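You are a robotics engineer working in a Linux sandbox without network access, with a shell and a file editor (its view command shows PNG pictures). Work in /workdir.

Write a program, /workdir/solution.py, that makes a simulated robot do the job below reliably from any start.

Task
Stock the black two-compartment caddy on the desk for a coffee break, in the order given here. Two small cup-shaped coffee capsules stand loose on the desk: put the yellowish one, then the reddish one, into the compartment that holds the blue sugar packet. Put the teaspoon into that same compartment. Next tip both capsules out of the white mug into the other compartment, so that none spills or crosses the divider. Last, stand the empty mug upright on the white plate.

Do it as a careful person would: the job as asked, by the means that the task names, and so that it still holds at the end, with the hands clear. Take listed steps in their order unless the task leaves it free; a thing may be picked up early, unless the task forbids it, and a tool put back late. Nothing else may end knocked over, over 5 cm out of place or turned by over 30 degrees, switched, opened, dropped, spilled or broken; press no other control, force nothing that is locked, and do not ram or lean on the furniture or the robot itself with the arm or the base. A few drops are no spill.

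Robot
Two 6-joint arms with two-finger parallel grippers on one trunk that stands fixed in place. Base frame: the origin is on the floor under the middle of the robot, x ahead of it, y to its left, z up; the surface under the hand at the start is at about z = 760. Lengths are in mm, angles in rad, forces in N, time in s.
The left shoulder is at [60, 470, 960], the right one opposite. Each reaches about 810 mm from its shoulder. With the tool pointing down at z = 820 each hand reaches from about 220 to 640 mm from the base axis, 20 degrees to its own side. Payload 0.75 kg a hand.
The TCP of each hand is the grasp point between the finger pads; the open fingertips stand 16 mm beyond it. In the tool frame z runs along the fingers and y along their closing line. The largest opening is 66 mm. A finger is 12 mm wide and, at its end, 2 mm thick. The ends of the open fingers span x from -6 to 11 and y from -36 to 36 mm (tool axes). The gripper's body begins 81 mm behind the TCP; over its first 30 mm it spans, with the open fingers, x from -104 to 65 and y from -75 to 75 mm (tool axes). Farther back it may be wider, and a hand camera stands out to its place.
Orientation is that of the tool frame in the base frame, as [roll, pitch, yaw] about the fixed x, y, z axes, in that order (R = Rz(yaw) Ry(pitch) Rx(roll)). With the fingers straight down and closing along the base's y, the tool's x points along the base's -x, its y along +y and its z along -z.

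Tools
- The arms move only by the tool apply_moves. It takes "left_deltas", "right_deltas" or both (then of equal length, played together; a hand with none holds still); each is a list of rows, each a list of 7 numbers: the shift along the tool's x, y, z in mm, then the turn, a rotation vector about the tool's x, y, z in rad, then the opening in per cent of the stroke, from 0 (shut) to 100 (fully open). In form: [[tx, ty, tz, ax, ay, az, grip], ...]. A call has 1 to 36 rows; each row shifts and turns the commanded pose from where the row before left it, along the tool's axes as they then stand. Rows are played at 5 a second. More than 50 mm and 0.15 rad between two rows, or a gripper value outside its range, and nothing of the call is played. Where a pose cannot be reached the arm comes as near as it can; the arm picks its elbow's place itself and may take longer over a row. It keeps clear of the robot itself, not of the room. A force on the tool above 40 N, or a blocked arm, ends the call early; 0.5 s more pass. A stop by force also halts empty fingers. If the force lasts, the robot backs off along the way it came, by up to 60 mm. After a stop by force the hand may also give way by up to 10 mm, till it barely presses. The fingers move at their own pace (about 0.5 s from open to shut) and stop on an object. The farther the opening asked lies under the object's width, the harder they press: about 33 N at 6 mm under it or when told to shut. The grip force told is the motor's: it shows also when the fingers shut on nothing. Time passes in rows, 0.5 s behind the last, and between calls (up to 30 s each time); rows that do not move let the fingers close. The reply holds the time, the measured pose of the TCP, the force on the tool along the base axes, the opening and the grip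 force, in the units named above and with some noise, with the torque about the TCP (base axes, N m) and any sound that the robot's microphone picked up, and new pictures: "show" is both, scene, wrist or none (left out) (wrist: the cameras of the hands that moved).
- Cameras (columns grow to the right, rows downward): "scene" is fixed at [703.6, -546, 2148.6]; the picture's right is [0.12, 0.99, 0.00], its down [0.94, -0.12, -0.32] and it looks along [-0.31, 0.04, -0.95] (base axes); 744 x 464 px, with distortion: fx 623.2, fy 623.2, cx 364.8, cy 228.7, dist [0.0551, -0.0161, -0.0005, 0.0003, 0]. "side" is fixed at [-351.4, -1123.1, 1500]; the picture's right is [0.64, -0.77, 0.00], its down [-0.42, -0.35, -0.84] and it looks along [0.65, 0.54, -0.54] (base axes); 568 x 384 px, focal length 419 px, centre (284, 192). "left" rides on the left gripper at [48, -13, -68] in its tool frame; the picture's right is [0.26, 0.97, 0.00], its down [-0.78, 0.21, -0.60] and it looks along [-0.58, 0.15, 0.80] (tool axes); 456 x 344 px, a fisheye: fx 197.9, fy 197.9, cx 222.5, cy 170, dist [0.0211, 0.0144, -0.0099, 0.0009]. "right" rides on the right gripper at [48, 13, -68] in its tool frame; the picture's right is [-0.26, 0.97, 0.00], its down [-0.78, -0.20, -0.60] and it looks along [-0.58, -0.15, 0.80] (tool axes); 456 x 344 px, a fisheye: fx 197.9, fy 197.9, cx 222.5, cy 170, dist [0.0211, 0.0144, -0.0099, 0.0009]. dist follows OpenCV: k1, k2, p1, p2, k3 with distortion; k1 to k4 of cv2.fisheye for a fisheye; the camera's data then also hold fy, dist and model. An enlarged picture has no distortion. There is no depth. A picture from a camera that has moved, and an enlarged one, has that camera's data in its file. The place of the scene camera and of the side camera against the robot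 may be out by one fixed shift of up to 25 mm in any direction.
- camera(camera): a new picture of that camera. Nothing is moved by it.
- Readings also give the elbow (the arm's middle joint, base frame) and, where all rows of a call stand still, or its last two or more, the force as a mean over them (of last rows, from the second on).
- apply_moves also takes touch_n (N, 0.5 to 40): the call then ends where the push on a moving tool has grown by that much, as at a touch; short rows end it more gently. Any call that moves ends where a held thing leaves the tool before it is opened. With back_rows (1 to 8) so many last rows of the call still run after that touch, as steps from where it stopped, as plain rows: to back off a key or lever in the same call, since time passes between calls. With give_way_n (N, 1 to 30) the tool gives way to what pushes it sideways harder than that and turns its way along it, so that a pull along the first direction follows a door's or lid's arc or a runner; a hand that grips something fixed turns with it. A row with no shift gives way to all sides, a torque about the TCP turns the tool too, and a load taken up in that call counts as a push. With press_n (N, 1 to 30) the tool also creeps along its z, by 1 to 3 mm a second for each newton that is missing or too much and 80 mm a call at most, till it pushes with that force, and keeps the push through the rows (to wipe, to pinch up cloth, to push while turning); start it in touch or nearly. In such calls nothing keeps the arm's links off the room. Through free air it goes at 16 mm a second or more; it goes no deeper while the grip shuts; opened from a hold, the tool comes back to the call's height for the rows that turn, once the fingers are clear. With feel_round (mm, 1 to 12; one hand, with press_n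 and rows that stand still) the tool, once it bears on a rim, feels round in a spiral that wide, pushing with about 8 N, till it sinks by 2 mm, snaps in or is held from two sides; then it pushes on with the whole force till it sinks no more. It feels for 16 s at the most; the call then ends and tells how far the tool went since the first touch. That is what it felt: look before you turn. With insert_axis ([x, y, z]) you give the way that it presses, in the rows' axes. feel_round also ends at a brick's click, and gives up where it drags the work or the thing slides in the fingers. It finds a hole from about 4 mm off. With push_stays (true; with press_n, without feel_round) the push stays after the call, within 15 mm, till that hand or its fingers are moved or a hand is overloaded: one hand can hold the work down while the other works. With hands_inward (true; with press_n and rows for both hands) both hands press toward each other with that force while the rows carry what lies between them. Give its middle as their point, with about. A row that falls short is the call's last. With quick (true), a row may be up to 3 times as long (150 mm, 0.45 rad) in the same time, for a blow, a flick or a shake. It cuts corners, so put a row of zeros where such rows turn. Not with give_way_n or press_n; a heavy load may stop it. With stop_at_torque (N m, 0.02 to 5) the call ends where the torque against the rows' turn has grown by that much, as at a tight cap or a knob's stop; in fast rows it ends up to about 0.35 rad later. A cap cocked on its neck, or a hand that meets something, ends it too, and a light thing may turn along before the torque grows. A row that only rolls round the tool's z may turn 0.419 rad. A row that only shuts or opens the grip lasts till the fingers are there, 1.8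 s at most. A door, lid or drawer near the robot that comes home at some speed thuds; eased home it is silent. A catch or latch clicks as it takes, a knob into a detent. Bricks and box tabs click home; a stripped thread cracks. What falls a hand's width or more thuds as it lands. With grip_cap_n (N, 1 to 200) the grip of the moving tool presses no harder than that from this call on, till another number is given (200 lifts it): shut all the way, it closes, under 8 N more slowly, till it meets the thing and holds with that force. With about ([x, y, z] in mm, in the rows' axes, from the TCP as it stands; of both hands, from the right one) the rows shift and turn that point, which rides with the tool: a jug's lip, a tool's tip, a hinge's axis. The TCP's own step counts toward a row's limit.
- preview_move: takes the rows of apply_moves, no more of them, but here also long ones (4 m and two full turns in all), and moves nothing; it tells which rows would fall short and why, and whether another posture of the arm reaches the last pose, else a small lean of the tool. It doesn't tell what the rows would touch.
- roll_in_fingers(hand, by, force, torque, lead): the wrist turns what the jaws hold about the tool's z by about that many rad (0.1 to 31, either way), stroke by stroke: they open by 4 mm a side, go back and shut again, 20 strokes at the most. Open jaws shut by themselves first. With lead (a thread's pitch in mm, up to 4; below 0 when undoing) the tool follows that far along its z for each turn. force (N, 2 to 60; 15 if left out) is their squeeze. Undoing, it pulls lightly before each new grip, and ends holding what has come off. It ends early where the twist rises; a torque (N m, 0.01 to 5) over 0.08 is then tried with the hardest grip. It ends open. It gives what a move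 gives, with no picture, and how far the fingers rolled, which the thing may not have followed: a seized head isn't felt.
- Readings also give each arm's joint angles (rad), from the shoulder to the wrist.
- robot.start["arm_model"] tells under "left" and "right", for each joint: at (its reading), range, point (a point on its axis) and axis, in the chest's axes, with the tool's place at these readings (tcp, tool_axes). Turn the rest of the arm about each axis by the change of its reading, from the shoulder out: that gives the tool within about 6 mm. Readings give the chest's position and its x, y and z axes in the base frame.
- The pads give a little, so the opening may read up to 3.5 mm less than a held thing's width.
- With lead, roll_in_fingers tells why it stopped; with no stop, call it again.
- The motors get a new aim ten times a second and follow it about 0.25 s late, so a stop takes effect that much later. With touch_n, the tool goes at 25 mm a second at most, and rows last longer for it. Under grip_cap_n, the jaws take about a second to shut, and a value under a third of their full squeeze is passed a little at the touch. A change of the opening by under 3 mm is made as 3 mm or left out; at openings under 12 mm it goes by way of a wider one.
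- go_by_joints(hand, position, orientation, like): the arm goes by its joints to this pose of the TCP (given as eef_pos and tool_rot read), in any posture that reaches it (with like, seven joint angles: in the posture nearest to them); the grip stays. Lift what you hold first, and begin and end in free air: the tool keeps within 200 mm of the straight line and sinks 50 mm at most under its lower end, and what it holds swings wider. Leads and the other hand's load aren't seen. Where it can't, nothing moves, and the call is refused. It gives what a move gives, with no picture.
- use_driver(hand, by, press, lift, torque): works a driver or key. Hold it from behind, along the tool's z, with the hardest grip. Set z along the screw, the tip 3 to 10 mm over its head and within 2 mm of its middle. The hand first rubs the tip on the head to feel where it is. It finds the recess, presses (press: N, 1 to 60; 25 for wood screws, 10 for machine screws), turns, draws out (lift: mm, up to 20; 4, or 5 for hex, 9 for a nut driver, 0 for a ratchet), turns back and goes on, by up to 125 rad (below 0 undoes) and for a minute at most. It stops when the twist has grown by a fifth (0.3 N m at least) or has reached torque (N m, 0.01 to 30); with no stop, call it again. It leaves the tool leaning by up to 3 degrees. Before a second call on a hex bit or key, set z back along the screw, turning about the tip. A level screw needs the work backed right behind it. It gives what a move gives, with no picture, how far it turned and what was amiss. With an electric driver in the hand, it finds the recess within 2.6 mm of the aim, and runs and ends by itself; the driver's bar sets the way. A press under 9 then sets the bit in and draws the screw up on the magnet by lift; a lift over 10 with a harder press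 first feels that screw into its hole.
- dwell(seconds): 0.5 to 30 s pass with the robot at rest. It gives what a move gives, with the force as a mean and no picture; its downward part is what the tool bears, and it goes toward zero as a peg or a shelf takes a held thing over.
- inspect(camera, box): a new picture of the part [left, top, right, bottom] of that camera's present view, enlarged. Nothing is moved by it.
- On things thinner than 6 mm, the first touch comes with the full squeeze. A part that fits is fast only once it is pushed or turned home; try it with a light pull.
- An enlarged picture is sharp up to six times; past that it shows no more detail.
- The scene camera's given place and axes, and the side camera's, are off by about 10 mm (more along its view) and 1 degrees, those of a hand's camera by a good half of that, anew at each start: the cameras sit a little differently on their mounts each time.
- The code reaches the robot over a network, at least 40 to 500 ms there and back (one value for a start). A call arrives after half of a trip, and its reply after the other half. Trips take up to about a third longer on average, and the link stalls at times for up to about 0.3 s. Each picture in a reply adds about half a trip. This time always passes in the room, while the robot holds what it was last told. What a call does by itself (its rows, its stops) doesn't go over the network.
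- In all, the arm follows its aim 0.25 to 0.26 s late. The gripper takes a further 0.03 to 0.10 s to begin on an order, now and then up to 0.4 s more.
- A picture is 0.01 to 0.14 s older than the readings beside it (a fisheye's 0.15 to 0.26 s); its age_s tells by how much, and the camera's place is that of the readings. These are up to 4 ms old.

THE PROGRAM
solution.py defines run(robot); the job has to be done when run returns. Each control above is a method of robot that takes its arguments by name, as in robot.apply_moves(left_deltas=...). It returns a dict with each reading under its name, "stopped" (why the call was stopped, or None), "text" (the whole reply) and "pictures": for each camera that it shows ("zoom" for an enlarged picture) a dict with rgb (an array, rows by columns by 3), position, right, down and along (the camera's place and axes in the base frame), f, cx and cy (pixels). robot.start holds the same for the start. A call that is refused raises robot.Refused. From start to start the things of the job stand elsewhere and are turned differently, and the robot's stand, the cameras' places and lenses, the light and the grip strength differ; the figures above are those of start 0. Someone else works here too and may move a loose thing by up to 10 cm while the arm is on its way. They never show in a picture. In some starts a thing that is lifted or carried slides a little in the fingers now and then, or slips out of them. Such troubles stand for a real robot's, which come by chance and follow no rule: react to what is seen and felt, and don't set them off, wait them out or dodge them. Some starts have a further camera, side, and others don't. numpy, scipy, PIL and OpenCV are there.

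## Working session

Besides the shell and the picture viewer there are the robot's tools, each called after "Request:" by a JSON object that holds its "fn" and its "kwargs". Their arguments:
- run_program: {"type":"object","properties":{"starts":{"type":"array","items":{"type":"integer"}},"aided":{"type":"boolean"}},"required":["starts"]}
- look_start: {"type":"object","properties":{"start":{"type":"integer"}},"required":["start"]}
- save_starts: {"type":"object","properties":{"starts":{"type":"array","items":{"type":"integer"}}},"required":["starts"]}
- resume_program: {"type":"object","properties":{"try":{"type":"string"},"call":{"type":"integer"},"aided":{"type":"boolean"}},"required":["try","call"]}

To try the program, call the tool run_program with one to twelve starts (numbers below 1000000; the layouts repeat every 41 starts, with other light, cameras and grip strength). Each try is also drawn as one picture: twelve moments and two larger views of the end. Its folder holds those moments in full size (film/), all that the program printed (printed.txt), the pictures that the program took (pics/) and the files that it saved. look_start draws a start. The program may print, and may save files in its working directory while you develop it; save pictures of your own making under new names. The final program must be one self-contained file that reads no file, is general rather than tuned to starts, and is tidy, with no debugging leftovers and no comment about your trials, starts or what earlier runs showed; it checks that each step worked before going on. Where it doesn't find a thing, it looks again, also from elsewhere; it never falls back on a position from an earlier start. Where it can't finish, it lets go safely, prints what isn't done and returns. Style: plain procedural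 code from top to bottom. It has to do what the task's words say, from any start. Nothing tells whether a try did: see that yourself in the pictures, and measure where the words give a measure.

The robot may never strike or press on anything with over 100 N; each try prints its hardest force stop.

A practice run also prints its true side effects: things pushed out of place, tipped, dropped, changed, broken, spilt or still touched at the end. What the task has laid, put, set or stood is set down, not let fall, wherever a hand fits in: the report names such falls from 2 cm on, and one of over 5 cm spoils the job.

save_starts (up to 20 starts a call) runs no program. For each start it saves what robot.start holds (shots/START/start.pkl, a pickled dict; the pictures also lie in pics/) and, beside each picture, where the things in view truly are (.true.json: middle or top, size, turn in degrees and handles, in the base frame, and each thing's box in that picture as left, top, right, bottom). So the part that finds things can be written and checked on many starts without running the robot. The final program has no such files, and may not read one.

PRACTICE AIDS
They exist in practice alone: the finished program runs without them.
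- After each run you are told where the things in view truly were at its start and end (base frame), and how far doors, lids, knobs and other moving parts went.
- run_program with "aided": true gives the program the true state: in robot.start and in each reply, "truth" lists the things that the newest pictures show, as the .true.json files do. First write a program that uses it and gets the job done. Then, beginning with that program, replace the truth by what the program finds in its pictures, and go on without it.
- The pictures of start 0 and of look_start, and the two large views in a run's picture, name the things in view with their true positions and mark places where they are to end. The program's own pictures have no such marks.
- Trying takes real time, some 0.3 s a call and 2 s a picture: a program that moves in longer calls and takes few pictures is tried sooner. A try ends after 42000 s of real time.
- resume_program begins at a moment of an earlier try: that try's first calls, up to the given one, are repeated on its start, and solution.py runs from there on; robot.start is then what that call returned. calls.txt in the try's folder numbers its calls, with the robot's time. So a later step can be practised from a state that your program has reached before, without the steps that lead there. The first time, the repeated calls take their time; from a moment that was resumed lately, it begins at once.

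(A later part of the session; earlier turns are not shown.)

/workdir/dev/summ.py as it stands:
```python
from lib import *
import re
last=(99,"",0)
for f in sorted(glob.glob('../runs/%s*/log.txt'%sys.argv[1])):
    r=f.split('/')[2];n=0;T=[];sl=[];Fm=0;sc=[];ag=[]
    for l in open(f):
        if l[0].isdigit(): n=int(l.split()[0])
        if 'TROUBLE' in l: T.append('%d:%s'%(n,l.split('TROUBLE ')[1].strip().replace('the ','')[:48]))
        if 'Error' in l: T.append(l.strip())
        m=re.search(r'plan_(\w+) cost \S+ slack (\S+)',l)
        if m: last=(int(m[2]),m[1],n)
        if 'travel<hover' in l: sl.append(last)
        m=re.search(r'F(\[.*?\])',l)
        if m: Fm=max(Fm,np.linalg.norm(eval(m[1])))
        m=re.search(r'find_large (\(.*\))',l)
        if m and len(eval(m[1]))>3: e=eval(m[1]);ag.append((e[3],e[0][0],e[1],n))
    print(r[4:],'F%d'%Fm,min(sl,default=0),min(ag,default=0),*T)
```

Request:
{"fn": "run_program", "kwargs": {"starts": [180,184,177,186,187,188,189,190,191,192,193,194], "aided": true}}

```text
start 180: the program ran to its end; ended at 368 s after 162 calls; force stops 0; side effects: none; picture: runs/052_start180/film.png
truly, at the start (base frame, mm): coffee capsule middle [561.0, -549.0, 773.0], turned -116.0 degrees; caddy top [516.0, -729.0, 764.0], turned 140.0 degrees; coffee capsule middle [721.0, -515.0, 773.0], turned -140.0 degrees; teaspoon middle [628.0, -394.0, 767.0], turned 109.0 degrees; coffee mug middle [215.0, -839.0, 807.0], turned 140.0 degrees; caddy top [440.0, -818.0, 764.0], turned 140.0 degrees; coffee capsule middle [242.0, -862.0, 780.0], turned 140.0 degrees; coffee capsule middle [216.0, -840.0, 780.0], turned 140.0 degrees; used plate middle [271.0, -1018.0, 770.0], turned 140.0 degrees
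truly, at the end (base frame, mm): coffee capsule middle [448.0, -695.0, 777.0], turned -67.0 degrees; caddy top [516.0, -729.0, 764.0], turned 140.0 degrees; coffee capsule middle [503.0, -726.0, 777.0], turned 109.0 degrees; teaspoon middle [471.0, -660.0, 771.0], turned 140.0 degrees; coffee mug middle [268.0, -1005.0, 814.0], turned 140.0 degrees; caddy top [440.0, -818.0, 764.0], turned 140.0 degrees; coffee capsule middle [398.0, -776.0, 777.0], turned 107.0 degrees; coffee capsule middle [366.0, -783.0, 777.0], turned 52.0 degrees; used plate middle [271.0, -1018.0, 770.0], turned 140.0 degrees
truly, parts that move: handwheel turns from 0 (shut) to 360 (open) degrees: -0 at the start, -0 to -0 on the way, -0 at the end; stitch selector turns from 0 (shut) to 70 (open) degrees: 0 at the start, 0 to 0 on the way, 0 at the end; winder spindle turns from 0 (shut) to 360 (open) degrees: 0 at the start, 0 to 0 on the way, 0 at the end; sewing speed dial turns from 0 (shut) to 70 (open) degrees: 0 at the start, 0 to 0 on the way, 0 at the end; charger contact 1 slides from 0 (shut) to 4 (open) mm: -0 at the start, -0 to -0 on the way, -0 at the end; charger contact 2 slides from 0 (shut) to 4 (open) mm: -0 at the start, -0 to -0 on the way, -0 at the end; sewing machine switch turns from 0 (shut) to 20 (open) degrees: -0 at the start, -0 to -0 on the way, -0 at the end; letter scale tare button slides from 0 (shut) to 2 (open) mm: -0 at the start, -0 to -0 on the way, -0 at the end

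start 184: the program ran to its end; ended at 276 s after 123 calls; force stops 0; side effects: none; picture: runs/052_start184/film.png
truly, at the start (base frame, mm): coffee capsule middle [505.0, -286.0, 773.0], turned -36.0 degrees; caddy top [485.0, -401.0, 764.0], turned -176.0 degrees; coffee capsule middle [444.0, -296.0, 773.0], turned 71.0 degrees; teaspoon middle [447.0, -31.0, 767.0], turned -124.0 degrees; coffee mug middle [347.0, -690.0, 807.0], turned -176.0 degrees; caddy top [493.0, -518.0, 764.0], turned -176.0 degrees; coffee capsule middle [382.0, -688.0, 780.0], turned -176.0 degrees; coffee capsule middle [348.0, -690.0, 780.0], turned -176.0 degrees; used plate middle [544.0, -738.0, 770.0], turned -175.0 degrees; sharpener crank middle [308.0, 536.0, 801.0], turned to 0.0 degrees (shut 0.0, open 360.0); blunt pencil middle [323.0, 461.0, 763.0], turned -175.0 degrees; shavings drawer middle [290.0, 589.0, 780.0], slid to 0.0 (shut 0.0, open 60.0); blunt pencil middle [325.0, 436.0, 763.0], turned -176.0 degrees
truly, at the end (base frame, mm): coffee capsule middle [426.0, -423.0, 777.0], turned -28.0 degrees; caddy top [485.0, -401.0, 764.0], turned -176.0 degrees; coffee capsule middle [354.0, -420.0, 777.0], turned 96.0 degrees; teaspoon middle [397.0, -387.0, 771.0], turned 4.0 degrees; coffee mug middle [542.0, -730.0, 814.0], turned 112.0 degrees; caddy top [493.0, -518.0, 764.0], turned -176.0 degrees; coffee capsule middle [376.0, -525.0, 777.0], turned -109.0 degrees; coffee capsule middle [462.0, -490.0, 777.0], turned 14.0 degrees; used plate middle [544.0, -738.0, 770.0], turned -175.0 degrees; sharpener crank middle [308.0, 536.0, 801.0], turned to 0.0 degrees (shut 0.0, open 360.0); blunt pencil middle [323.0, 461.0, 763.0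], turned -175.0 degrees; shavings drawer middle [290.0, 589.0, 780.0], slid to 0.0 (shut 0.0, open 60.0); blunt pencil middle [325.0, 436.0, 763.0], turned -176.0 degrees
truly, parts that move: sharpener crank turns from 0 (shut) to 360 (open) degrees: 0 at the start, 0 to 0 on the way, 0 at the end; shavings drawer slides from 0 (shut) to 60 (open) mm: 0 at the start, 0 to 0 on the way, 0 at the end; stitch selector turns from 0 (shut) to 70 (open) degrees: 0 at the start, 0 to 0 on the way, 0 at the end; sewing speed dial turns from 0 (shut) to 70 (open) degrees: 0 at the start, 0 to 0 on the way, 0 at the end; winder spindle turns from 0 (shut) to 360 (open) degrees: 0 at the start, 0 to 0 on the way, 0 at the end; handwheel turns from 0 (shut) to 360 (open) degrees: -0 at the start, -0 to -0 on the way, -0 at the end; sewing machine switch turns from 0 (shut) to 20 (open) degrees: -0 at the start, -0 to -0 on the way, -0 at the end; letter scale tare button slides from 0 (shut) to 2 (open) mm: -0 at the start, -0 to -0 on the way, -0 at the end

start 177: the program ran to its end; ended at 298 s after 136 calls; force stops 0; side effects: none; picture: runs/052_start177/film.png
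truly, at the start (base frame, mm): coffee capsule middle [410.0, -260.0, 773.0], turned -152.0 degrees; caddy top [422.0, -447.0, 764.0], turned 176.0 degrees; coffee capsule middle [264.0, -285.0, 773.0], turned -40.0 degrees; teaspoon middle [304.0, -211.0, 767.0], turned 12.0 degrees; coffee mug middle [246.0, -715.0, 807.0], turned 176.0 degrees; caddy top [414.0, -564.0, 764.0], turned 176.0 degrees; coffee capsule middle [281.0, -717.0, 780.0], turned 176.0 degrees; coffee capsule middle [247.0, -715.0, 780.0], turned 176.0 degrees; used plate middle [398.0, -825.0, 770.0], turned 176.0 degrees; sharpener crank middle [372.0, 506.0, 801.0], turned to 0.0 degrees (shut 0.0, open 360.0); shavings drawer middle [361.0, 560.0, 780.0], slid to 0.0 (shut 0.0, open 60.0); blunt pencil middle [377.0, 429.0, 763.0], turned 177.0 degrees; blunt pencil middle [376.0, 404.0, 763.0], turned 176.0 degrees; stitch selector middle [569.0, -268.0, 965.0], turned to 0.0 degrees (shut 0.0, open 70.0); winder spindle middle [643.0, -269.0, 1033.0], turned to 0.0 degrees (shut 0.0, open 360.0)
truly, at the end (base frame, mm): coffee capsule middle [381.0, -460.0, 777.0], turned -134.0 degrees; caddy top [422.0, -447.0, 764.0], turned 176.0 degrees; coffee capsule middle [323.0, -453.0, 777.0], turned -15.0 degrees; teaspoon middle [347.0, -415.0, 771.0], turned 176.0 degrees; coffee mug middle [385.0, -823.0, 814.0], turned 164.0 degrees; caddy top [414.0, -563.0, 764.0], turned 176.0 degrees; coffee capsule middle [383.0, -569.0, 777.0], turned -155.0 degrees; coffee capsule middle [493.0, -608.0, 777.0], turned -139.0 degrees; used plate middle [398.0, -825.0, 770.0], turned 176.0 degrees; sharpener crank middle [372.0, 506.0, 801.0], turned to 0.0 degrees (shut 0.0, open 360.0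); shavings drawer middle [361.0, 560.0, 780.0], slid to 0.0 (shut 0.0, open 60.0); blunt pencil middle [377.0, 429.0, 763.0], turned 177.0 degrees; blunt pencil middle [376.0, 404.0, 763.0], turned 176.0 degrees
truly, parts that move: sharpener crank turns from 0 (shut) to 360 (open) degrees: 0 at the start, 0 to 0 on the way, 0 at the end; shavings drawer slides from 0 (shut) to 60 (open) mm: 0 at the start, 0 to 0 on the way, 0 at the end; stitch selector turns from 0 (shut) to 70 (open) degrees: 0 at the start, 0 to 0 on the way, 0 at the end; winder spindle turns from 0 (shut) to 360 (open) degrees: 0 at the start, 0 to 0 on the way, 0 at the end; sewing speed dial turns from 0 (shut) to 70 (open) degrees: 0 at the start, 0 to 0 on the way, 0 at the end; handwheel turns from 0 (shut) to 360 (open) degrees: -0 at the start, -0 to -0 on the way, -0 at the end; sewing machine switch turns from 0 (shut) to 20 (open) degrees: -0 at the start, -0 to -0 on the way, -0 at the end; sewing start key slides from 0 (shut) to 3 (open) mm: -0 at the start, -0 to -0 on the way, -0 at the end

start 186: the program ran to its end; ended at 319 s after 133 calls; force stops 0; side effects: none; picture: runs/052_start186/film.png
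truly, at the start (base frame, mm): coffee capsule middle [366.0, -431.0, 773.0], turned 31.0 degrees; caddy top [459.0, -538.0, 764.0], turned -177.0 degrees; coffee capsule middle [399.0, -356.0, 773.0], turned -44.0 degrees; teaspoon middle [327.0, -185.0, 767.0], turned 145.0 degrees; coffee mug middle [317.0, -825.0, 807.0], turned -177.0 degrees; caddy top [466.0, -654.0, 764.0], turned -177.0 degrees; coffee capsule middle [352.0, -823.0, 780.0], turned -177.0 degrees; coffee capsule middle [318.0, -825.0, 780.0], turned -177.0 degrees; used plate middle [504.0, -844.0, 770.0], turned -83.0 degrees; sharpener crank middle [293.0, 402.0, 801.0], turned to 0.0 degrees (shut 0.0, open 360.0); shavings drawer middle [276.0, 455.0, 780.0], slid to 0.0 (shut 0.0, open 60.0); stitch selector middle [583.0, -341.0, 965.0], turned to 0.0 degrees (shut 0.0, open 70.0); blunt pencil middle [308.0, 327.0, 763.0], turned -176.0 degrees; blunt pencil middle [309.0, 302.0, 763.0], turned -177.0 degrees; winder spindle middle [657.0, -334.0, 1033.0], turned to 0.0 degrees (shut 0.0, open 360.0)
truly, at the end (base frame, mm): coffee capsule middle [405.0, -556.0, 777.0], turned 45.0 degrees; caddy top [459.0, -538.0, 764.0], turned -177.0 degrees; coffee capsule middle [342.0, -553.0, 777.0], turned -3.0 degrees; teaspoon middle [380.0, -517.0, 771.0], turned -175.0 degrees; coffee mug middle [482.0, -848.0, 814.0], turned -170.0 degrees; caddy top [466.0, -654.0, 764.0], turned -177.0 degrees; coffee capsule middle [398.0, -650.0, 777.0], turned 93.0 degrees; coffee capsule middle [406.0, -689.0, 777.0], turned 84.0 degrees; used plate middle [504.0, -844.0, 770.0], turned -83.0 degrees; sharpener crank middle [293.0, 402.0, 801.0], turned to 0.0 degrees (shut 0.0, open 360.0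); shavings drawer middle [276.0, 455.0, 780.0], slid to 0.0 (shut 0.0, open 60.0); blunt pencil middle [308.0, 327.0, 763.0], turned -176.0 degrees; blunt pencil middle [309.0, 302.0, 763.0], turned -177.0 degrees
truly, parts that move: sharpener crank turns from 0 (shut) to 360 (open) degrees: 0 at the start, 0 to 0 on the way, 0 at the end; shavings drawer slides from 0 (shut) to 60 (open) mm: 0 at the start, 0 to 0 on the way, 0 at the end; stitch selector turns from 0 (shut) to 70 (open) degrees: 0 at the start, 0 to 0 on the way, 0 at the end; winder spindle turns from 0 (shut) to 360 (open) degrees: 0 at the start, 0 to 0 on the way, 0 at the end; sewing speed dial turns from 0 (shut) to 70 (open) degrees: 0 at the start, 0 to 0 on the way, 0 at the end; handwheel turns from 0 (shut) to 360 (open) degrees: -0 at the start, -0 to -0 on the way, -0 at the end; sewing machine switch turns from 0 (shut) to 20 (open) degrees: -0 at the start, -0 to -0 on the way, -0 at the end; sewing start key slides from 0 (shut) to 3 (open) mm: -0 at the start, -0 to -0 on the way, -0 at the end

start 187: the program ran to its end; ended at 336 s after 148 calls; force stops 0; side effects: none; picture: runs/052_start187/film.png
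truly, at the start (base frame, mm): coffee capsule middle [316.0, 193.0, 773.0], turned -150.0 degrees; caddy top [415.0, 23.0, 764.0], turned -179.0 degrees; coffee capsule middle [435.0, 152.0, 773.0], turned 46.0 degrees; teaspoon middle [298.0, 323.0, 767.0], turned -168.0 degrees; coffee mug middle [263.0, -259.0, 807.0], turned -179.0 degrees; caddy top [417.0, -94.0, 764.0], turned -179.0 degrees; coffee capsule middle [298.0, -258.0, 780.0], turned -179.0 degrees; coffee capsule middle [264.0, -259.0, 780.0], turned -179.0 degrees; used plate middle [451.0, -341.0, 770.0], turned 178.0 degrees; sewing start key middle [554.0, 488.0, 950.0], slid to -0.0 (shut 0.0, open 3.0); presser foot lever middle [596.0, 536.0, 965.0], turned to 0.1 degrees (shut 0.0, open 50.0); stitch selector middle [546.0, 215.0, 965.0], turned to 0.0 degrees (shut 0.0, open 70.0); bobbin cover middle [543.0, 488.0, 830.0], slid to 0.0 (shut 0.0, open 28.0); wound bobbin middle [554.0, 488.0, 822.0], turned -179.0 degrees; winder spindle middle [620.0, 219.0, 1033.0], turned to 0.0 degrees (shut 0.0, open 360.0); presser foot middle [594.0, 489.0, 848.0], slid to -0.0 (shut 0.0, open 6.0)
truly, at the end (base frame, mm): coffee capsule middle [363.0, 8.0, 777.0], turned -82.0 degrees; caddy top [415.0, 23.0, 764.0], turned -179.0 degrees; coffee capsule middle [296.0, 5.0, 777.0], turned 28.0 degrees; teaspoon middle [322.0, 49.0, 771.0], turned 2.0 degrees; coffee mug middle [431.0, -341.0, 814.0], turned 176.0 degrees; caddy top [417.0, -94.0, 764.0], turned -179.0 degrees; coffee capsule middle [324.0, -126.0, 777.0], turned 170.0 degrees; coffee capsule middle [321.0, -61.0, 777.0], turned 102.0 degrees; used plate middle [451.0, -341.0, 770.0], turned 178.0 degrees; sewing start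 key middle [554.0, 488.0, 950.0], slid to -0.0 (shut 0.0, open 3.0); ink pad middle [351.0, -737.0, 766.0], turned -89.0 degrees; rubber stamp middle [431.0, -735.0, 794.0], turned -89.0 degrees; bobbin cover middle [543.0, 488.0, 830.0], slid to 0.0 (shut 0.0, open 28.0); wound bobbin middle [554.0, 488.0, 822.0], turned -179.0 degrees
truly, parts that move: sewing start key slides from 0 (shut) to 3 (open) mm: -0 at the start, -0 to -0 on the way, -0 at the end; presser foot lever turns from 0 (shut) to 50 (open) degrees: 0.1 at the start, 0.1 to 0.1 on the way, 0.1 at the end; stitch selector turns from 0 (shut) to 70 (open) degrees: 0 at the start, 0 to 0 on the way, 0 at the end; bobbin cover slides from 0 (shut) to 28 (open) mm: 0 at the start, 0 to 0 on the way, 0 at the end; winder spindle turns from 0 (shut) to 360 (open) degrees: 0 at the start, 0 to 0 on the way, 0 at the end; presser foot slides from 0 (shut) to 6 (open) mm: -0 at the start, -0 to -0 on the way, -0 at the end; handwheel turns from 0 (shut) to 360 (open) degrees: -0 at the start, -0 to -0 on the way, -0 at the end; sewing speed dial turns from 0 (shut) to 70 (open) degrees: 0 at the start, 0 to 0 on the way, 0 at the end

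start 188: the program ran to its end; ended at 305 s after 117 calls; force stops 0; side effects: none; picture: runs/052_start188/film.png
truly, at the start (base frame, mm): coffee capsule middle [330.0, -306.0, 773.0], turned 32.0 degrees; caddy top [448.0, -484.0, 764.0], turned 175.0 degrees; coffee capsule middle [387.0, -313.0, 773.0], turned 142.0 degrees; teaspoon middle [409.0, -178.0, 767.0], turned -56.0 degrees; coffee mug middle [266.0, -748.0, 807.0], turned 175.0 degrees; caddy top [438.0, -601.0, 764.0], turned 175.0 degrees; coffee capsule middle [301.0, -751.0, 780.0], turned 175.0 degrees; coffee capsule middle [267.0, -748.0, 780.0], turned 175.0 degrees; used plate middle [447.0, -805.0, 770.0], turned 4.0 degrees; sharpener crank middle [420.0, 469.0, 801.0], turned to 0.0 degrees (shut 0.0, open 360.0); shavings drawer middle [411.0, 524.0, 780.0], slid to 0.0 (shut 0.0, open 60.0); stitch selector middle [599.0, -308.0, 965.0], turned to 0.0 degrees (shut 0.0, open 70.0); blunt pencil middle [423.0, 393.0, 763.0], turned 176.0 degrees; blunt pencil middle [421.0, 368.0, 763.0], turned 174.0 degrees; winder spindle middle [673.0, -312.0, 1033.0], turned to 0.0 degrees (shut 0.0, open 360.0)
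truly, at the end (base frame, mm): coffee capsule middle [370.0, -493.0, 777.0], turned -46.0 degrees; caddy top [448.0, -484.0, 764.0], turned 175.0 degrees; coffee capsule middle [445.0, -499.0, 777.0], turned 172.0 degrees; teaspoon middle [368.0, -452.0, 771.0], turned 177.0 degrees; coffee mug middle [436.0, -807.0, 814.0], turned 174.0 degrees; caddy top [438.0, -601.0, 764.0], turned 175.0 degrees; coffee capsule middle [407.0, -562.0, 777.0], turned 74.0 degrees; coffee capsule middle [438.0, -630.0, 777.0], turned -46.0 degrees; used plate middle [447.0, -805.0, 770.0], turned 4.0 degrees; sharpener crank middle [420.0, 469.0, 801.0], turned to 0.0 degrees (shut 0.0, open 360.0); shavings drawer middle [411.0, 524.0, 780.0], slid to 0.0 (shut 0.0, open 60.0); blunt pencil middle [423.0, 393.0, 763.0], turned 176.0 degrees; blunt pencil middle [421.0, 368.0, 763.0], turned 174.0 degrees
truly, parts that move: sharpener crank turns from 0 (shut) to 360 (open) degrees: 0 at the start, 0 to 0 on the way, 0 at the end; shavings drawer slides from 0 (shut) to 60 (open) mm: 0 at the start, 0 to 0 on the way, 0 at the end; stitch selector turns from 0 (shut) to 70 (open) degrees: 0 at the start, 0 to 0 on the way, 0 at the end; winder spindle turns from 0 (shut) to 360 (open) degrees: 0 at the start, 0 to 0 on the way, 0 at the end; sewing speed dial turns from 0 (shut) to 70 (open) degrees: 0 at the start, 0 to 0 on the way, 0 at the end; sewing machine switch turns from 0 (shut) to 20 (open) degrees: -0 at the start, -0 to -0 on the way, -0 at the end; handwheel turns from 0 (shut) to 360 (open) degrees: -0 at the start, -0 to -0 on the way, -0 at the end; charger contact 1 slides from 0 (shut) to 4 (open) mm: -0 at the start, -0 to -0 on the way, -0 at the end

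start 189: the program ran to its end; ended at 314 s after 132 calls; force stops 0; side effects: none; picture: runs/052_start189/film.png
truly, at the start (base frame, mm): coffee capsule middle [489.0, -483.0, 773.0], turned 156.0 degrees; caddy top [473.0, -696.0, 764.0], turned 131.0 degrees; coffee capsule middle [535.0, -602.0, 773.0], turned 102.0 degrees; teaspoon middle [658.0, -481.0, 767.0], turned 110.0 degrees; coffee mug middle [159.0, -758.0, 807.0], turned 131.0 degrees; caddy top [384.0, -772.0, 764.0], turned 131.0 degrees; coffee capsule middle [182.0, -784.0, 780.0], turned 131.0 degrees; coffee capsule middle [160.0, -759.0, 780.0], turned 131.0 degrees; used plate middle [49.0, -951.0, 770.0], turned -81.0 degrees
truly, at the end (base frame, mm): coffee capsule middle [417.0, -655.0, 777.0], turned 179.0 degrees; caddy top [473.0, -696.0, 764.0], turned 131.0 degrees; coffee capsule middle [390.0, -599.0, 777.0], turned 63.0 degrees; teaspoon middle [465.0, -646.0, 771.0], turned 131.0 degrees; coffee mug middle [35.0, -940.0, 814.0], turned 126.0 degrees; caddy top [384.0, -772.0, 764.0], turned 131.0 degrees; coffee capsule middle [290.0, -677.0, 777.0], turned 38.0 degrees; coffee capsule middle [396.0, -737.0, 778.0], turned 6.0 degrees; used plate middle [49.0, -951.0, 770.0], turned -81.0 degrees
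truly, parts that move: stitch selector turns from 0 (shut) to 70 (open) degrees: 0 at the start, 0 to 0 on the way, 0 at the end; handwheel turns from 0 (shut) to 360 (open) degrees: -0 at the start, -0 to -0 on the way, -0 at the end; sewing speed dial turns from 0 (shut) to 70 (open) degrees: 0 at the start, 0 to 0 on the way, 0 at the end; winder spindle turns from 0 (shut) to 360 (open) degrees: 0 at the start, 0 to 0 on the way, 0 at the end; sewing machine switch turns from 0 (shut) to 20 (open) degrees: -0 at the start, -0 to -0 on the way, -0 at the end; charger contact 1 slides from 0 (shut) to 4 (open) mm: -0 at the start, -0 to -0 on the way, -0 at the end; charger contact 2 slides from 0 (shut) to 4 (open) mm: -0 at the start, -0 to -0 on the way, -0 at the end; charger contact 3 slides from 0 (shut) to 4 (open) mm: -0 at the start, -0 to -0 on the way, -0 at the end

start 190: the program ran to its end; ended at 360 s after 150 calls; force stops 0; side effects: none; picture: runs/052_start190/film.png
truly, at the start (base frame, mm): coffee capsule middle [313.0, 228.0, 773.0], turned 96.0 degrees; caddy top [408.0, 43.0, 764.0], turned 179.0 degrees; coffee capsule middle [360.0, 153.0, 773.0], turned 91.0 degrees; teaspoon middle [440.0, 373.0, 767.0], turned 79.0 degrees; coffee mug middle [245.0, -232.0, 807.0], turned 179.0 degrees; caddy top [406.0, -74.0, 764.0], turned 179.0 degrees; coffee capsule middle [280.0, -233.0, 780.0], turned 179.0 degrees; coffee capsule middle [246.0, -232.0, 780.0], turned 179.0 degrees; used plate middle [330.0, -442.0, 770.0], turned -80.0 degrees; sewing start key middle [568.0, 501.0, 950.0], slid to -0.0 (shut 0.0, open 3.0); presser foot lever middle [612.0, 547.0, 965.0], turned to 0.1 degrees (shut 0.0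, open 50.0); stitch selector middle [548.0, 229.0, 965.0], turned to 0.0 degrees (shut 0.0, open 70.0); needle bar middle [598.0, 501.0, 898.0], slid to 0.3 (shut 0.0, open 22.0); bobbin cover middle [557.0, 502.0, 830.0], slid to 0.0 (shut 0.0, open 28.0); winder spindle middle [623.0, 230.0, 1033.0], turned to 0.0 degrees (shut 0.0, open 360.0); wound bobbin middle [567.0, 501.0, 822.0], turned 179.0 degrees
truly, at the end (base frame, mm): coffee capsule middle [386.0, 30.0, 777.0], turned -121.0 degrees; caddy top [408.0, 44.0, 764.0], turned 179.0 degrees; coffee capsule middle [321.0, 34.0, 777.0], turned 103.0 degrees; teaspoon middle [344.0, 70.0, 771.0], turned -178.0 degrees; coffee mug middle [314.0, -444.0, 814.0], turned 173.0 degrees; caddy top [405.0, -73.0, 764.0], turned 179.0 degrees; coffee capsule middle [297.0, -104.0, 777.0], turned -132.0 degrees; coffee capsule middle [259.0, -55.0, 777.0], turned 161.0 degrees; used plate middle [330.0, -442.0, 770.0], turned -80.0 degrees; rubber stamp middle [392.0, -715.0, 794.0], turned -91.0 degrees; ink pad middle [312.0, -713.0, 766.0], turned -91.0 degrees; needle bar middle [598.0, 501.0, 898.0], slid to 0.3 (shut 0.0, open 22.0); bobbin cover middle [557.0, 502.0, 830.0], slid to 0.0 (shut 0.0, open 28.0); flat battery middle [495.0, -592.0, 766.0], turned -178.0 degrees; flat battery middle [494.0, -620.0, 766.0], turned 174.0 degrees; wound bobbin middle [567.0, 501.0, 822.0], turned 179.0 degrees
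truly, parts that move: sewing start key slides from 0 (shut) to 3 (open) mm: -0 at the start, -0 to -0 on the way, -0 at the end; presser foot lever turns from 0 (shut) to 50 (open) degrees: 0.1 at the start, 0.1 to 0.1 on the way, 0.1 at the end; stitch selector turns from 0 (shut) to 70 (open) degrees: 0 at the start, 0 to 0 on the way, 0 at the end; needle bar slides from 0 (shut) to 22 (open) mm: 0.3 at the start, 0.3 to 0.3 on the way, 0.3 at the end; bobbin cover slides from 0 (shut) to 28 (open) mm: 0 at the start, 0 to 0 on the way, 0 at the end; winder spindle turns from 0 (shut) to 360 (open) degrees: 0 at the start, 0 to 0 on the way, 0 at the end; charger contact 1 slides from 0 (shut) to 4 (open) mm: -0 at the start, -0 to -0 on the way, -0 at the end; handwheel turns from 0 (shut) to 360 (open) degrees: -0 at the start, -0 to -0 on the way, -0 at the end

start 191: the program ran to its end; ended at 387 s after 145 calls; force stops 0; side effects: none; picture: runs/052_start191/film.png
truly, at the start (base frame, mm): coffee capsule middle [299.0, 166.0, 773.0], turned 4.0 degrees; caddy top [453.0, 33.0, 764.0], turned -174.0 degrees; coffee capsule middle [466.0, 238.0, 773.0], turned 161.0 degrees; teaspoon middle [364.0, 322.0, 767.0], turned -147.0 degrees; coffee mug middle [327.0, -261.0, 807.0], turned -174.0 degrees; caddy top [466.0, -83.0, 764.0], turned -174.0 degrees; coffee capsule middle [362.0, -257.0, 780.0], turned -174.0 degrees; coffee capsule middle [328.0, -261.0, 780.0], turned -174.0 degrees; used plate middle [495.0, -343.0, 770.0], turned -174.0 degrees; sewing start key middle [552.0, 508.0, 950.0], slid to -0.0 (shut 0.0, open 3.0); presser foot lever middle [589.0, 559.0, 965.0], turned to 0.1 degrees (shut 0.0, open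 50.0); stitch selector middle [567.0, 235.0, 965.0], turned to 0.0 degrees (shut 0.0, open 70.0); bobbin cover middle [541.0, 507.0, 830.0], slid to 0.0 (shut 0.0, open 28.0); wound bobbin middle [551.0, 508.0, 822.0], turned -174.0 degrees; winder spindle middle [641.0, 246.0, 1033.0], turned to 0.0 degrees (shut 0.0, open 360.0); presser foot middle [591.0, 512.0, 848.0], slid to -0.0 (shut 0.0, open 6.0)
truly, at the end (base frame, mm): coffee capsule middle [409.0, 12.0, 777.0], turned 52.0 degrees; caddy top [453.0, 34.0, 764.0], turned -174.0 degrees; coffee capsule middle [346.0, 9.0, 777.0], turned 82.0 degrees; teaspoon middle [371.0, 48.0, 771.0], turned -173.0 degrees; coffee mug middle [479.0, -347.0, 814.0], turned -176.0 degrees; caddy top [465.0, -82.0, 764.0], turned -174.0 degrees; coffee capsule middle [373.0, -53.0, 777.0], turned 84.0 degrees; coffee capsule middle [365.0, -125.0, 777.0], turned -126.0 degrees; used plate middle [495.0, -343.0, 770.0], turned -174.0 degrees; sewing start key middle [552.0, 508.0, 950.0], slid to -0.0 (shut 0.0, open 3.0); bobbin cover middle [541.0, 507.0, 830.0], slid to 0.0 (shut 0.0, open 28.0); wound bobbin middle [551.0, 508.0, 822.0], turned -174.0 degrees; ink pad middle [457.0, -730.0, 766.0], turned -84.0 degrees; presser foot middle [591.0, 512.0, 848.0], slid to -0.0 (shut 0.0, open 6.0)
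truly, parts that move: sewing start key slides from 0 (shut) to 3 (open) mm: -0 at the start, -0 to -0 on the way, -0 at the end; presser foot lever turns from 0 (shut) to 50 (open) degrees: 0.1 at the start, 0.1 to 0.1 on the way, 0.1 at the end; stitch selector turns from 0 (shut) to 70 (open) degrees: 0 at the start, 0 to 0 on the way, 0 at the end; bobbin cover slides from 0 (shut) to 28 (open) mm: 0 at the start, 0 to 0 on the way, 0 at the end; winder spindle turns from 0 (shut) to 360 (open) degrees: 0 at the start, 0 to 0 on the way, 0 at the end; presser foot slides from 0 (shut) to 6 (open) mm: -0 at the start, -0 to -0 on the way, -0 at the end; presser bar slides from 0 (shut) to 16 (open) mm: 0 at the start, 0 to 0 on the way, 0 at the end; charger contact 1 slides from 0 (shut) to 4 (open) mm: -0 at the start, -0 to -0 on the way, -0 at the end

start 192: the program ran to its end; ended at 296 s after 134 calls; force stops 0; side effects: none; picture: runs/052_start192/film.png
truly, at the start (base frame, mm): coffee capsule middle [274.0, -324.0, 773.0], turned -52.0 degrees; caddy top [420.0, -463.0, 764.0], turned 174.0 degrees; coffee capsule middle [469.0, -316.0, 773.0], turned -7.0 degrees; teaspoon middle [350.0, -121.0, 767.0], turned 177.0 degrees; coffee mug middle [236.0, -725.0, 807.0], turned 174.0 degrees; caddy top [409.0, -580.0, 764.0], turned 174.0 degrees; coffee capsule middle [270.0, -729.0, 780.0], turned 174.0 degrees; coffee capsule middle [237.0, -725.0, 780.0], turned 174.0 degrees; used plate middle [423.0, -819.0, 770.0], turned 167.0 degrees; sharpener crank middle [403.0, 490.0, 801.0], turned to 0.0 degrees (shut 0.0, open 360.0); stitch selector middle [573.0, -289.0, 965.0], turned to 0.0 degrees (shut 0.0, open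 70.0); shavings drawer middle [394.0, 545.0, 780.0], slid to 0.0 (shut 0.0, open 60.0); blunt pencil middle [405.0, 414.0, 763.0], turned 175.0 degrees; blunt pencil middle [403.0, 389.0, 763.0], turned 174.0 degrees; winder spindle middle [648.0, -293.0, 1033.0], turned to 0.0 degrees (shut 0.0, open 360.0); handwheel middle [641.0, -365.0, 975.0], turned to -0.0 degrees (shut 0.0, open 360.0)
truly, at the end (base frame, mm): coffee capsule middle [372.0, -473.0, 777.0], turned -38.0 degrees; caddy top [420.0, -463.0, 764.0], turned 174.0 degrees; coffee capsule middle [314.0, -464.0, 777.0], turned -75.0 degrees; teaspoon middle [332.0, -430.0, 771.0], turned -6.0 degrees; coffee mug middle [408.0, -822.0, 814.0], turned 170.0 degrees; caddy top [409.0, -580.0, 764.0], turned 174.0 degrees; coffee capsule middle [508.0, -550.0, 778.0], turned 67.0 degrees; coffee capsule middle [378.0, -597.0, 777.0], turned 121.0 degrees; used plate middle [423.0, -819.0, 770.0], turned 167.0 degrees; sharpener crank middle [403.0, 490.0, 801.0], turned to 0.0 degrees (shut 0.0, open 360.0); shavings drawer middle [394.0, 545.0, 780.0], slid to 0.0 (shut 0.0, open 60.0); blunt pencil middle [405.0, 414.0, 763.0], turned 175.0 degrees; blunt pencil middle [403.0, 389.0, 763.0], turned 174.0 degrees
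truly, parts that move: sharpener crank turns from 0 (shut) to 360 (open) degrees: 0 at the start, 0 to 0 on the way, 0 at the end; stitch selector turns from 0 (shut) to 70 (open) degrees: 0 at the start, 0 to 0 on the way, 0 at the end; shavings drawer slides from 0 (shut) to 60 (open) mm: 0 at the start, 0 to 0 on the way, 0 at the end; winder spindle turns from 0 (shut) to 360 (open) degrees: 0 at the start, 0 to 0 on the way, 0 at the end; handwheel turns from 0 (shut) to 360 (open) degrees: -0 at the start, -0 to -0 on the way, -0 at the end; sewing speed dial turns from 0 (shut) to 70 (open) degrees: 0 at the start, 0 to 0 on the way, 0 at the end; sewing machine switch turns from 0 (shut) to 20 (open) degrees: -0 at the start, -0 to -0 on the way, -0 at the end; letter scale tare button slides from 0 (shut) to 2 (open) mm: -0 at the start, -0 to -0 on the way, -0 at the end

start 193: the program ran to its end; ended at 274 s after 118 calls; force stops 0; side effects: none; picture: runs/052_start193/film.png
truly, at the start (base frame, mm): coffee capsule middle [284.0, -330.0, 773.0], turned -46.0 degrees; caddy top [425.0, -451.0, 764.0], turned 176.0 degrees; coffee capsule middle [441.0, -277.0, 773.0], turned -143.0 degrees; teaspoon middle [331.0, -144.0, 767.0], turned 5.0 degrees; coffee mug middle [249.0, -718.0, 807.0], turned 176.0 degrees; caddy top [417.0, -568.0, 764.0], turned 176.0 degrees; coffee capsule middle [284.0, -721.0, 780.0], turned 176.0 degrees; coffee capsule middle [250.0, -718.0, 780.0], turned 176.0 degrees; used plate middle [308.0, -884.0, 770.0], turned -3.0 degrees; sharpener crank middle [379.0, 502.0, 801.0], turned to 0.0 degrees (shut 0.0, open 360.0); shavings drawer middle [369.0, 556.0, 780.0], slid to 0.0 (shut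 0.0, open 60.0); stitch selector middle [573.0, -272.0, 965.0], turned to 0.0 degrees (shut 0.0, open 70.0); blunt pencil middle [384.0, 425.0, 763.0], turned 177.0 degrees; blunt pencil middle [382.0, 400.0, 763.0], turned 176.0 degrees; winder spindle middle [648.0, -274.0, 1033.0], turned to 0.0 degrees (shut 0.0, open 360.0); handwheel middle [643.0, -346.0, 975.0], turned to -0.0 degrees (shut 0.0, open 360.0)
truly, at the end (base frame, mm): coffee capsule middle [364.0, -462.0, 777.0], turned -35.0 degrees; caddy top [426.0, -450.0, 764.0], turned 176.0 degrees; coffee capsule middle [297.0, -452.0, 777.0], turned -169.0 degrees; teaspoon middle [337.0, -419.0, 771.0], turned -3.0 degrees; coffee mug middle [293.0, -883.0, 814.0], turned 169.0 degrees; caddy top [417.0, -567.0, 764.0], turned 176.0 degrees; coffee capsule middle [470.0, -576.0, 777.0], turned -74.0 degrees; coffee capsule middle [527.0, -540.0, 777.0], turned -131.0 degrees; used plate middle [308.0, -884.0, 770.0], turned -3.0 degrees; sharpener crank middle [379.0, 502.0, 801.0], turned to 0.0 degrees (shut 0.0, open 360.0); shavings drawer middle [369.0, 556.0, 780.0], slid to 0.0 (shut 0.0, open 60.0); blunt pencil middle [384.0, 425.0, 763.0], turned 177.0 degrees; blunt pencil middle [382.0, 400.0, 763.0], turned 176.0 degrees
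truly, parts that move: sharpener crank turns from 0 (shut) to 360 (open) degrees: 0 at the start, 0 to 0 on the way, 0 at the end; shavings drawer slides from 0 (shut) to 60 (open) mm: 0 at the start, 0 to 0 on the way, 0 at the end; stitch selector turns from 0 (shut) to 70 (open) degrees: 0 at the start, 0 to 0 on the way, 0 at the end; winder spindle turns from 0 (shut) to 360 (open) degrees: 0 at the start, 0 to 0 on the way, 0 at the end; handwheel turns from 0 (shut) to 360 (open) degrees: -0 at the start, -0 to -0 on the way, -0 at the end; sewing speed dial turns from 0 (shut) to 70 (open) degrees: 0 at the start, 0 to 0 on the way, 0 at the end; sewing machine switch turns from 0 (shut) to 20 (open) degrees: -0 at the start, -0 to -0 on the way, -0 at the end; letter scale tare button slides from 0 (shut) to 2 (open) mm: -0 at the start, -0 to -0 on the way, -0 at the end

start 194: the program ran to its end; ended at 368 s after 144 calls; force stops 0; side effects: none; picture: runs/052_start194/film.png
truly, at the start (base frame, mm): coffee capsule middle [340.0, 51.0, 773.0], turned -139.0 degrees; caddy top [426.0, -65.0, 764.0], turned -178.0 degrees; coffee capsule middle [428.0, 125.0, 773.0], turned 17.0 degrees; teaspoon middle [381.0, 275.0, 767.0], turned 170.0 degrees; coffee mug middle [280.0, -350.0, 807.0], turned -178.0 degrees; caddy top [431.0, -182.0, 764.0], turned -178.0 degrees; coffee capsule middle [315.0, -349.0, 780.0], turned -178.0 degrees; coffee capsule middle [281.0, -350.0, 780.0], turned -178.0 degrees; used plate middle [442.0, -443.0, 770.0], turned -178.0 degrees; sewing start key middle [556.0, 402.0, 950.0], slid to -0.0 (shut 0.0, open 3.0); presser foot lever middle [597.0, 451.0, 965.0], turned to 0.1 degrees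 (shut 0.0, open 50.0); bobbin cover middle [545.0, 402.0, 830.0], slid to 0.0 (shut 0.0, open 28.0); wound bobbin middle [555.0, 402.0, 822.0], turned -178.0 degrees; presser foot middle [596.0, 404.0, 848.0], slid to -0.0 (shut 0.0, open 6.0)
truly, at the end (base frame, mm): coffee capsule middle [353.0, -83.0, 777.0], turned -107.0 degrees; caddy top [426.0, -65.0, 764.0], turned -178.0 degrees; coffee capsule middle [422.0, -75.0, 777.0], turned -91.0 degrees; teaspoon middle [344.0, -42.0, 771.0], turned -177.0 degrees; coffee mug middle [424.0, -448.0, 814.0], turned 180.0 degrees; caddy top [431.0, -182.0, 764.0], turned -178.0 degrees; coffee capsule middle [359.0, -224.0, 777.0], turned -81.0 degrees; coffee capsule middle [455.0, -199.0, 777.0], turned 14.0 degrees; used plate middle [442.0, -443.0, 770.0], turned -178.0 degrees; sewing start key middle [556.0, 402.0, 950.0], slid to -0.0 (shut 0.0, open 3.0); presser foot lever middle [597.0, 451.0, 965.0], turned to 0.1 degrees (shut 0.0, open 50.0); bobbin cover middle [545.0, 402.0, 830.0], slid to 0.0 (shut 0.0, open 28.0); blunt pencil middle [290.0, 776.0, 763.0], turned -178.0 degrees; felt patch middle [509.0, 560.0, 761.0], turned -98.0 degrees; ink pad middle [379.0, -826.0, 766.0], turned -88.0 degrees
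truly, parts that move: sewing start key slides from 0 (shut) to 3 (open) mm: -0 at the start, -0 to -0 on the way, -0 at the end; presser foot lever turns from 0 (shut) to 50 (open) degrees: 0.1 at the start, 0.1 to 0.1 on the way, 0.1 at the end; bobbin cover slides from 0 (shut) to 28 (open) mm: 0 at the start, 0 to 0 on the way, 0 at the end; presser foot slides from 0 (shut) to 6 (open) mm: -0 at the start, -0 to -0 on the way, -0 at the end; presser bar slides from 0 (shut) to 16 (open) mm: 0 at the start, 0 to 0 on the way, 0 at the end; needle bar slides from 0 (shut) to 22 (open) mm: 0.3 at the start, 0.3 to 0.3 on the way, 0.3 at the end; stitch selector turns from 0 (shut) to 70 (open) degrees: 0 at the start, 0 to 0 on the way, 0 at the end; sewing speed dial turns from 0 (shut) to 70 (open) degrees: 0 at the start, 0 to 0 on the way, 0 at the end
```

```bash
cd /workdir/dev && export OMP_NUM_THREADS=1; python summ.py 052; cat ../runs/052*/printed.txt; cat downs.py; python downs.py 052 | tail -15
```

```text
start177 F28 (5, 'spoon_release', 88) (0.84, 'r', 'mug', 133) 29:yellow capsule has moved
start180 F28 (5, 'spoon_release', 100) (0.8, 'r', 'mug', 130) 28:yellow capsule has moved 43:yellow capsule slipped out of fingers 124:mug slipped out of fingers
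start184 F27 (5, 'spoon_release', 78) (0.84, 'r', 'mug', 120)
start186 F25 (4, 'spoon_release', 76) (0.9, 's', 'caddy', 78) 96:mug slipped out of fingers
start187 F26 (5, 'spoon_release', 99) (0.86, 's', 'mug', 49)
start188 F23 (5, 'spoon_release', 74) (0.82, 'r', 'mug', 114)
start189 F24 (5, 'spoon_release', 84) (0.73, 'r', 'mug', 125) 69:teaspoon is no longer where it was
start190 F25 (5, 'spoon_release', 100) (0.93, 'r', 'mug', 115)
start191 F24 (5, 'spoon_release', 101) (0.83, 's', 'caddy', 60)
start192 F23 (5, 'spoon_release', 75) (0.79, 's', 'caddy', 103)
start193 F26 (5, 'spoon_release', 74) (0.85, 'r', 'mug', 115)
start194 F27 (5, 'spoon_release', 99) (0.85, 's', 'caddy', 101)
from lib import *
for d in sorted(glob.glob('/workdir/runs/%s*/log.pkl'%sys.argv[1])):
    r=d.split('/')[-2];L=log(r);o=r[1:3]+' '+r[9:]
    for c,b,d in zip(L['calls'][1:],L['calls'],L['calls'][2:]):
        for h,a in c['state']['arms'].items():
            if a['holds'] and c['st'][0]=='set_down' and c['k']=='apply_moves' and 'truth' in c['reply']:
                p=S.forward(h,S.read_joints(c['reply'],h)+c['state']['errors'][h][:6])[0]
                g=lambda c:min([t for t in c['reply']['truth'] if a['holds'][-3:] in t['name'][-3:]],key=lambda t:np.linalg.norm(t['centre']-p),default=None)
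                if g(c) and g(d): o+=' | %s z%d fall%d F%d'%(a['holds'][0],p[2]-760,g(c)['centre'][2]-g(d)['centre'][2],c['reply'][h+'_wrist_force'][2]-b['reply'][h+'_wrist_force'][2])
    print(o)
52 177 | y z29 fall4 F14 | r z31 fall2 F0 | t z48 fall24 F21 | m z76 fall1 F9
52 180 | y z26 fall3 F3 | r z39 fall4 F3 | t z45 fall22 F7 | m z73 fall1 F6
52 184 | y z31 fall2 F5 | r z33 fall6 F7 | t z43 fall27 F3 | m z74 fall1 F8
52 186 | y z29 fall2 F5 | r z33 fall9 F3 | t z47 fall22 F11 | m z76 fall0 F8
52 187 | y z28 fall3 F0 | r z35 fall5 F5 | t z42 fall21 F6 | m z83 fall0 F12
52 188 | y z26 fall0 F4 | r z31 fall5 F7 | t z49 fall23 F7 | m z76 fall0 F6
52 189 | y z30 fall7 F10 | r z32 fall8 F0 | t z49 fall24 F10 | m z76 fall0 F10
52 190 | y z30 fall1 F1 | r z30 fall3 F3 | t z46 fall20 F6 | m z78 fall0 F18
52 191 | y z28 fall3 F4 | r z34 fall6 F4 | t z46 fall22 F3 | m z75 fall0 F12
52 192 | y z31 fall2 F6 | r z30 fall3 F9 | t z46 fall20 F17 | m z74 fall0 F7
52 193 | y z31 fall3 F9 | r z37 fall11 F18 | t z46 fall21 F18 | m z73 fall0 F5
52 194 | y z31 fall2 F5 | r z35 fall8 F5 | t z45 fall23 F8 | m z110 fall0 F14
```

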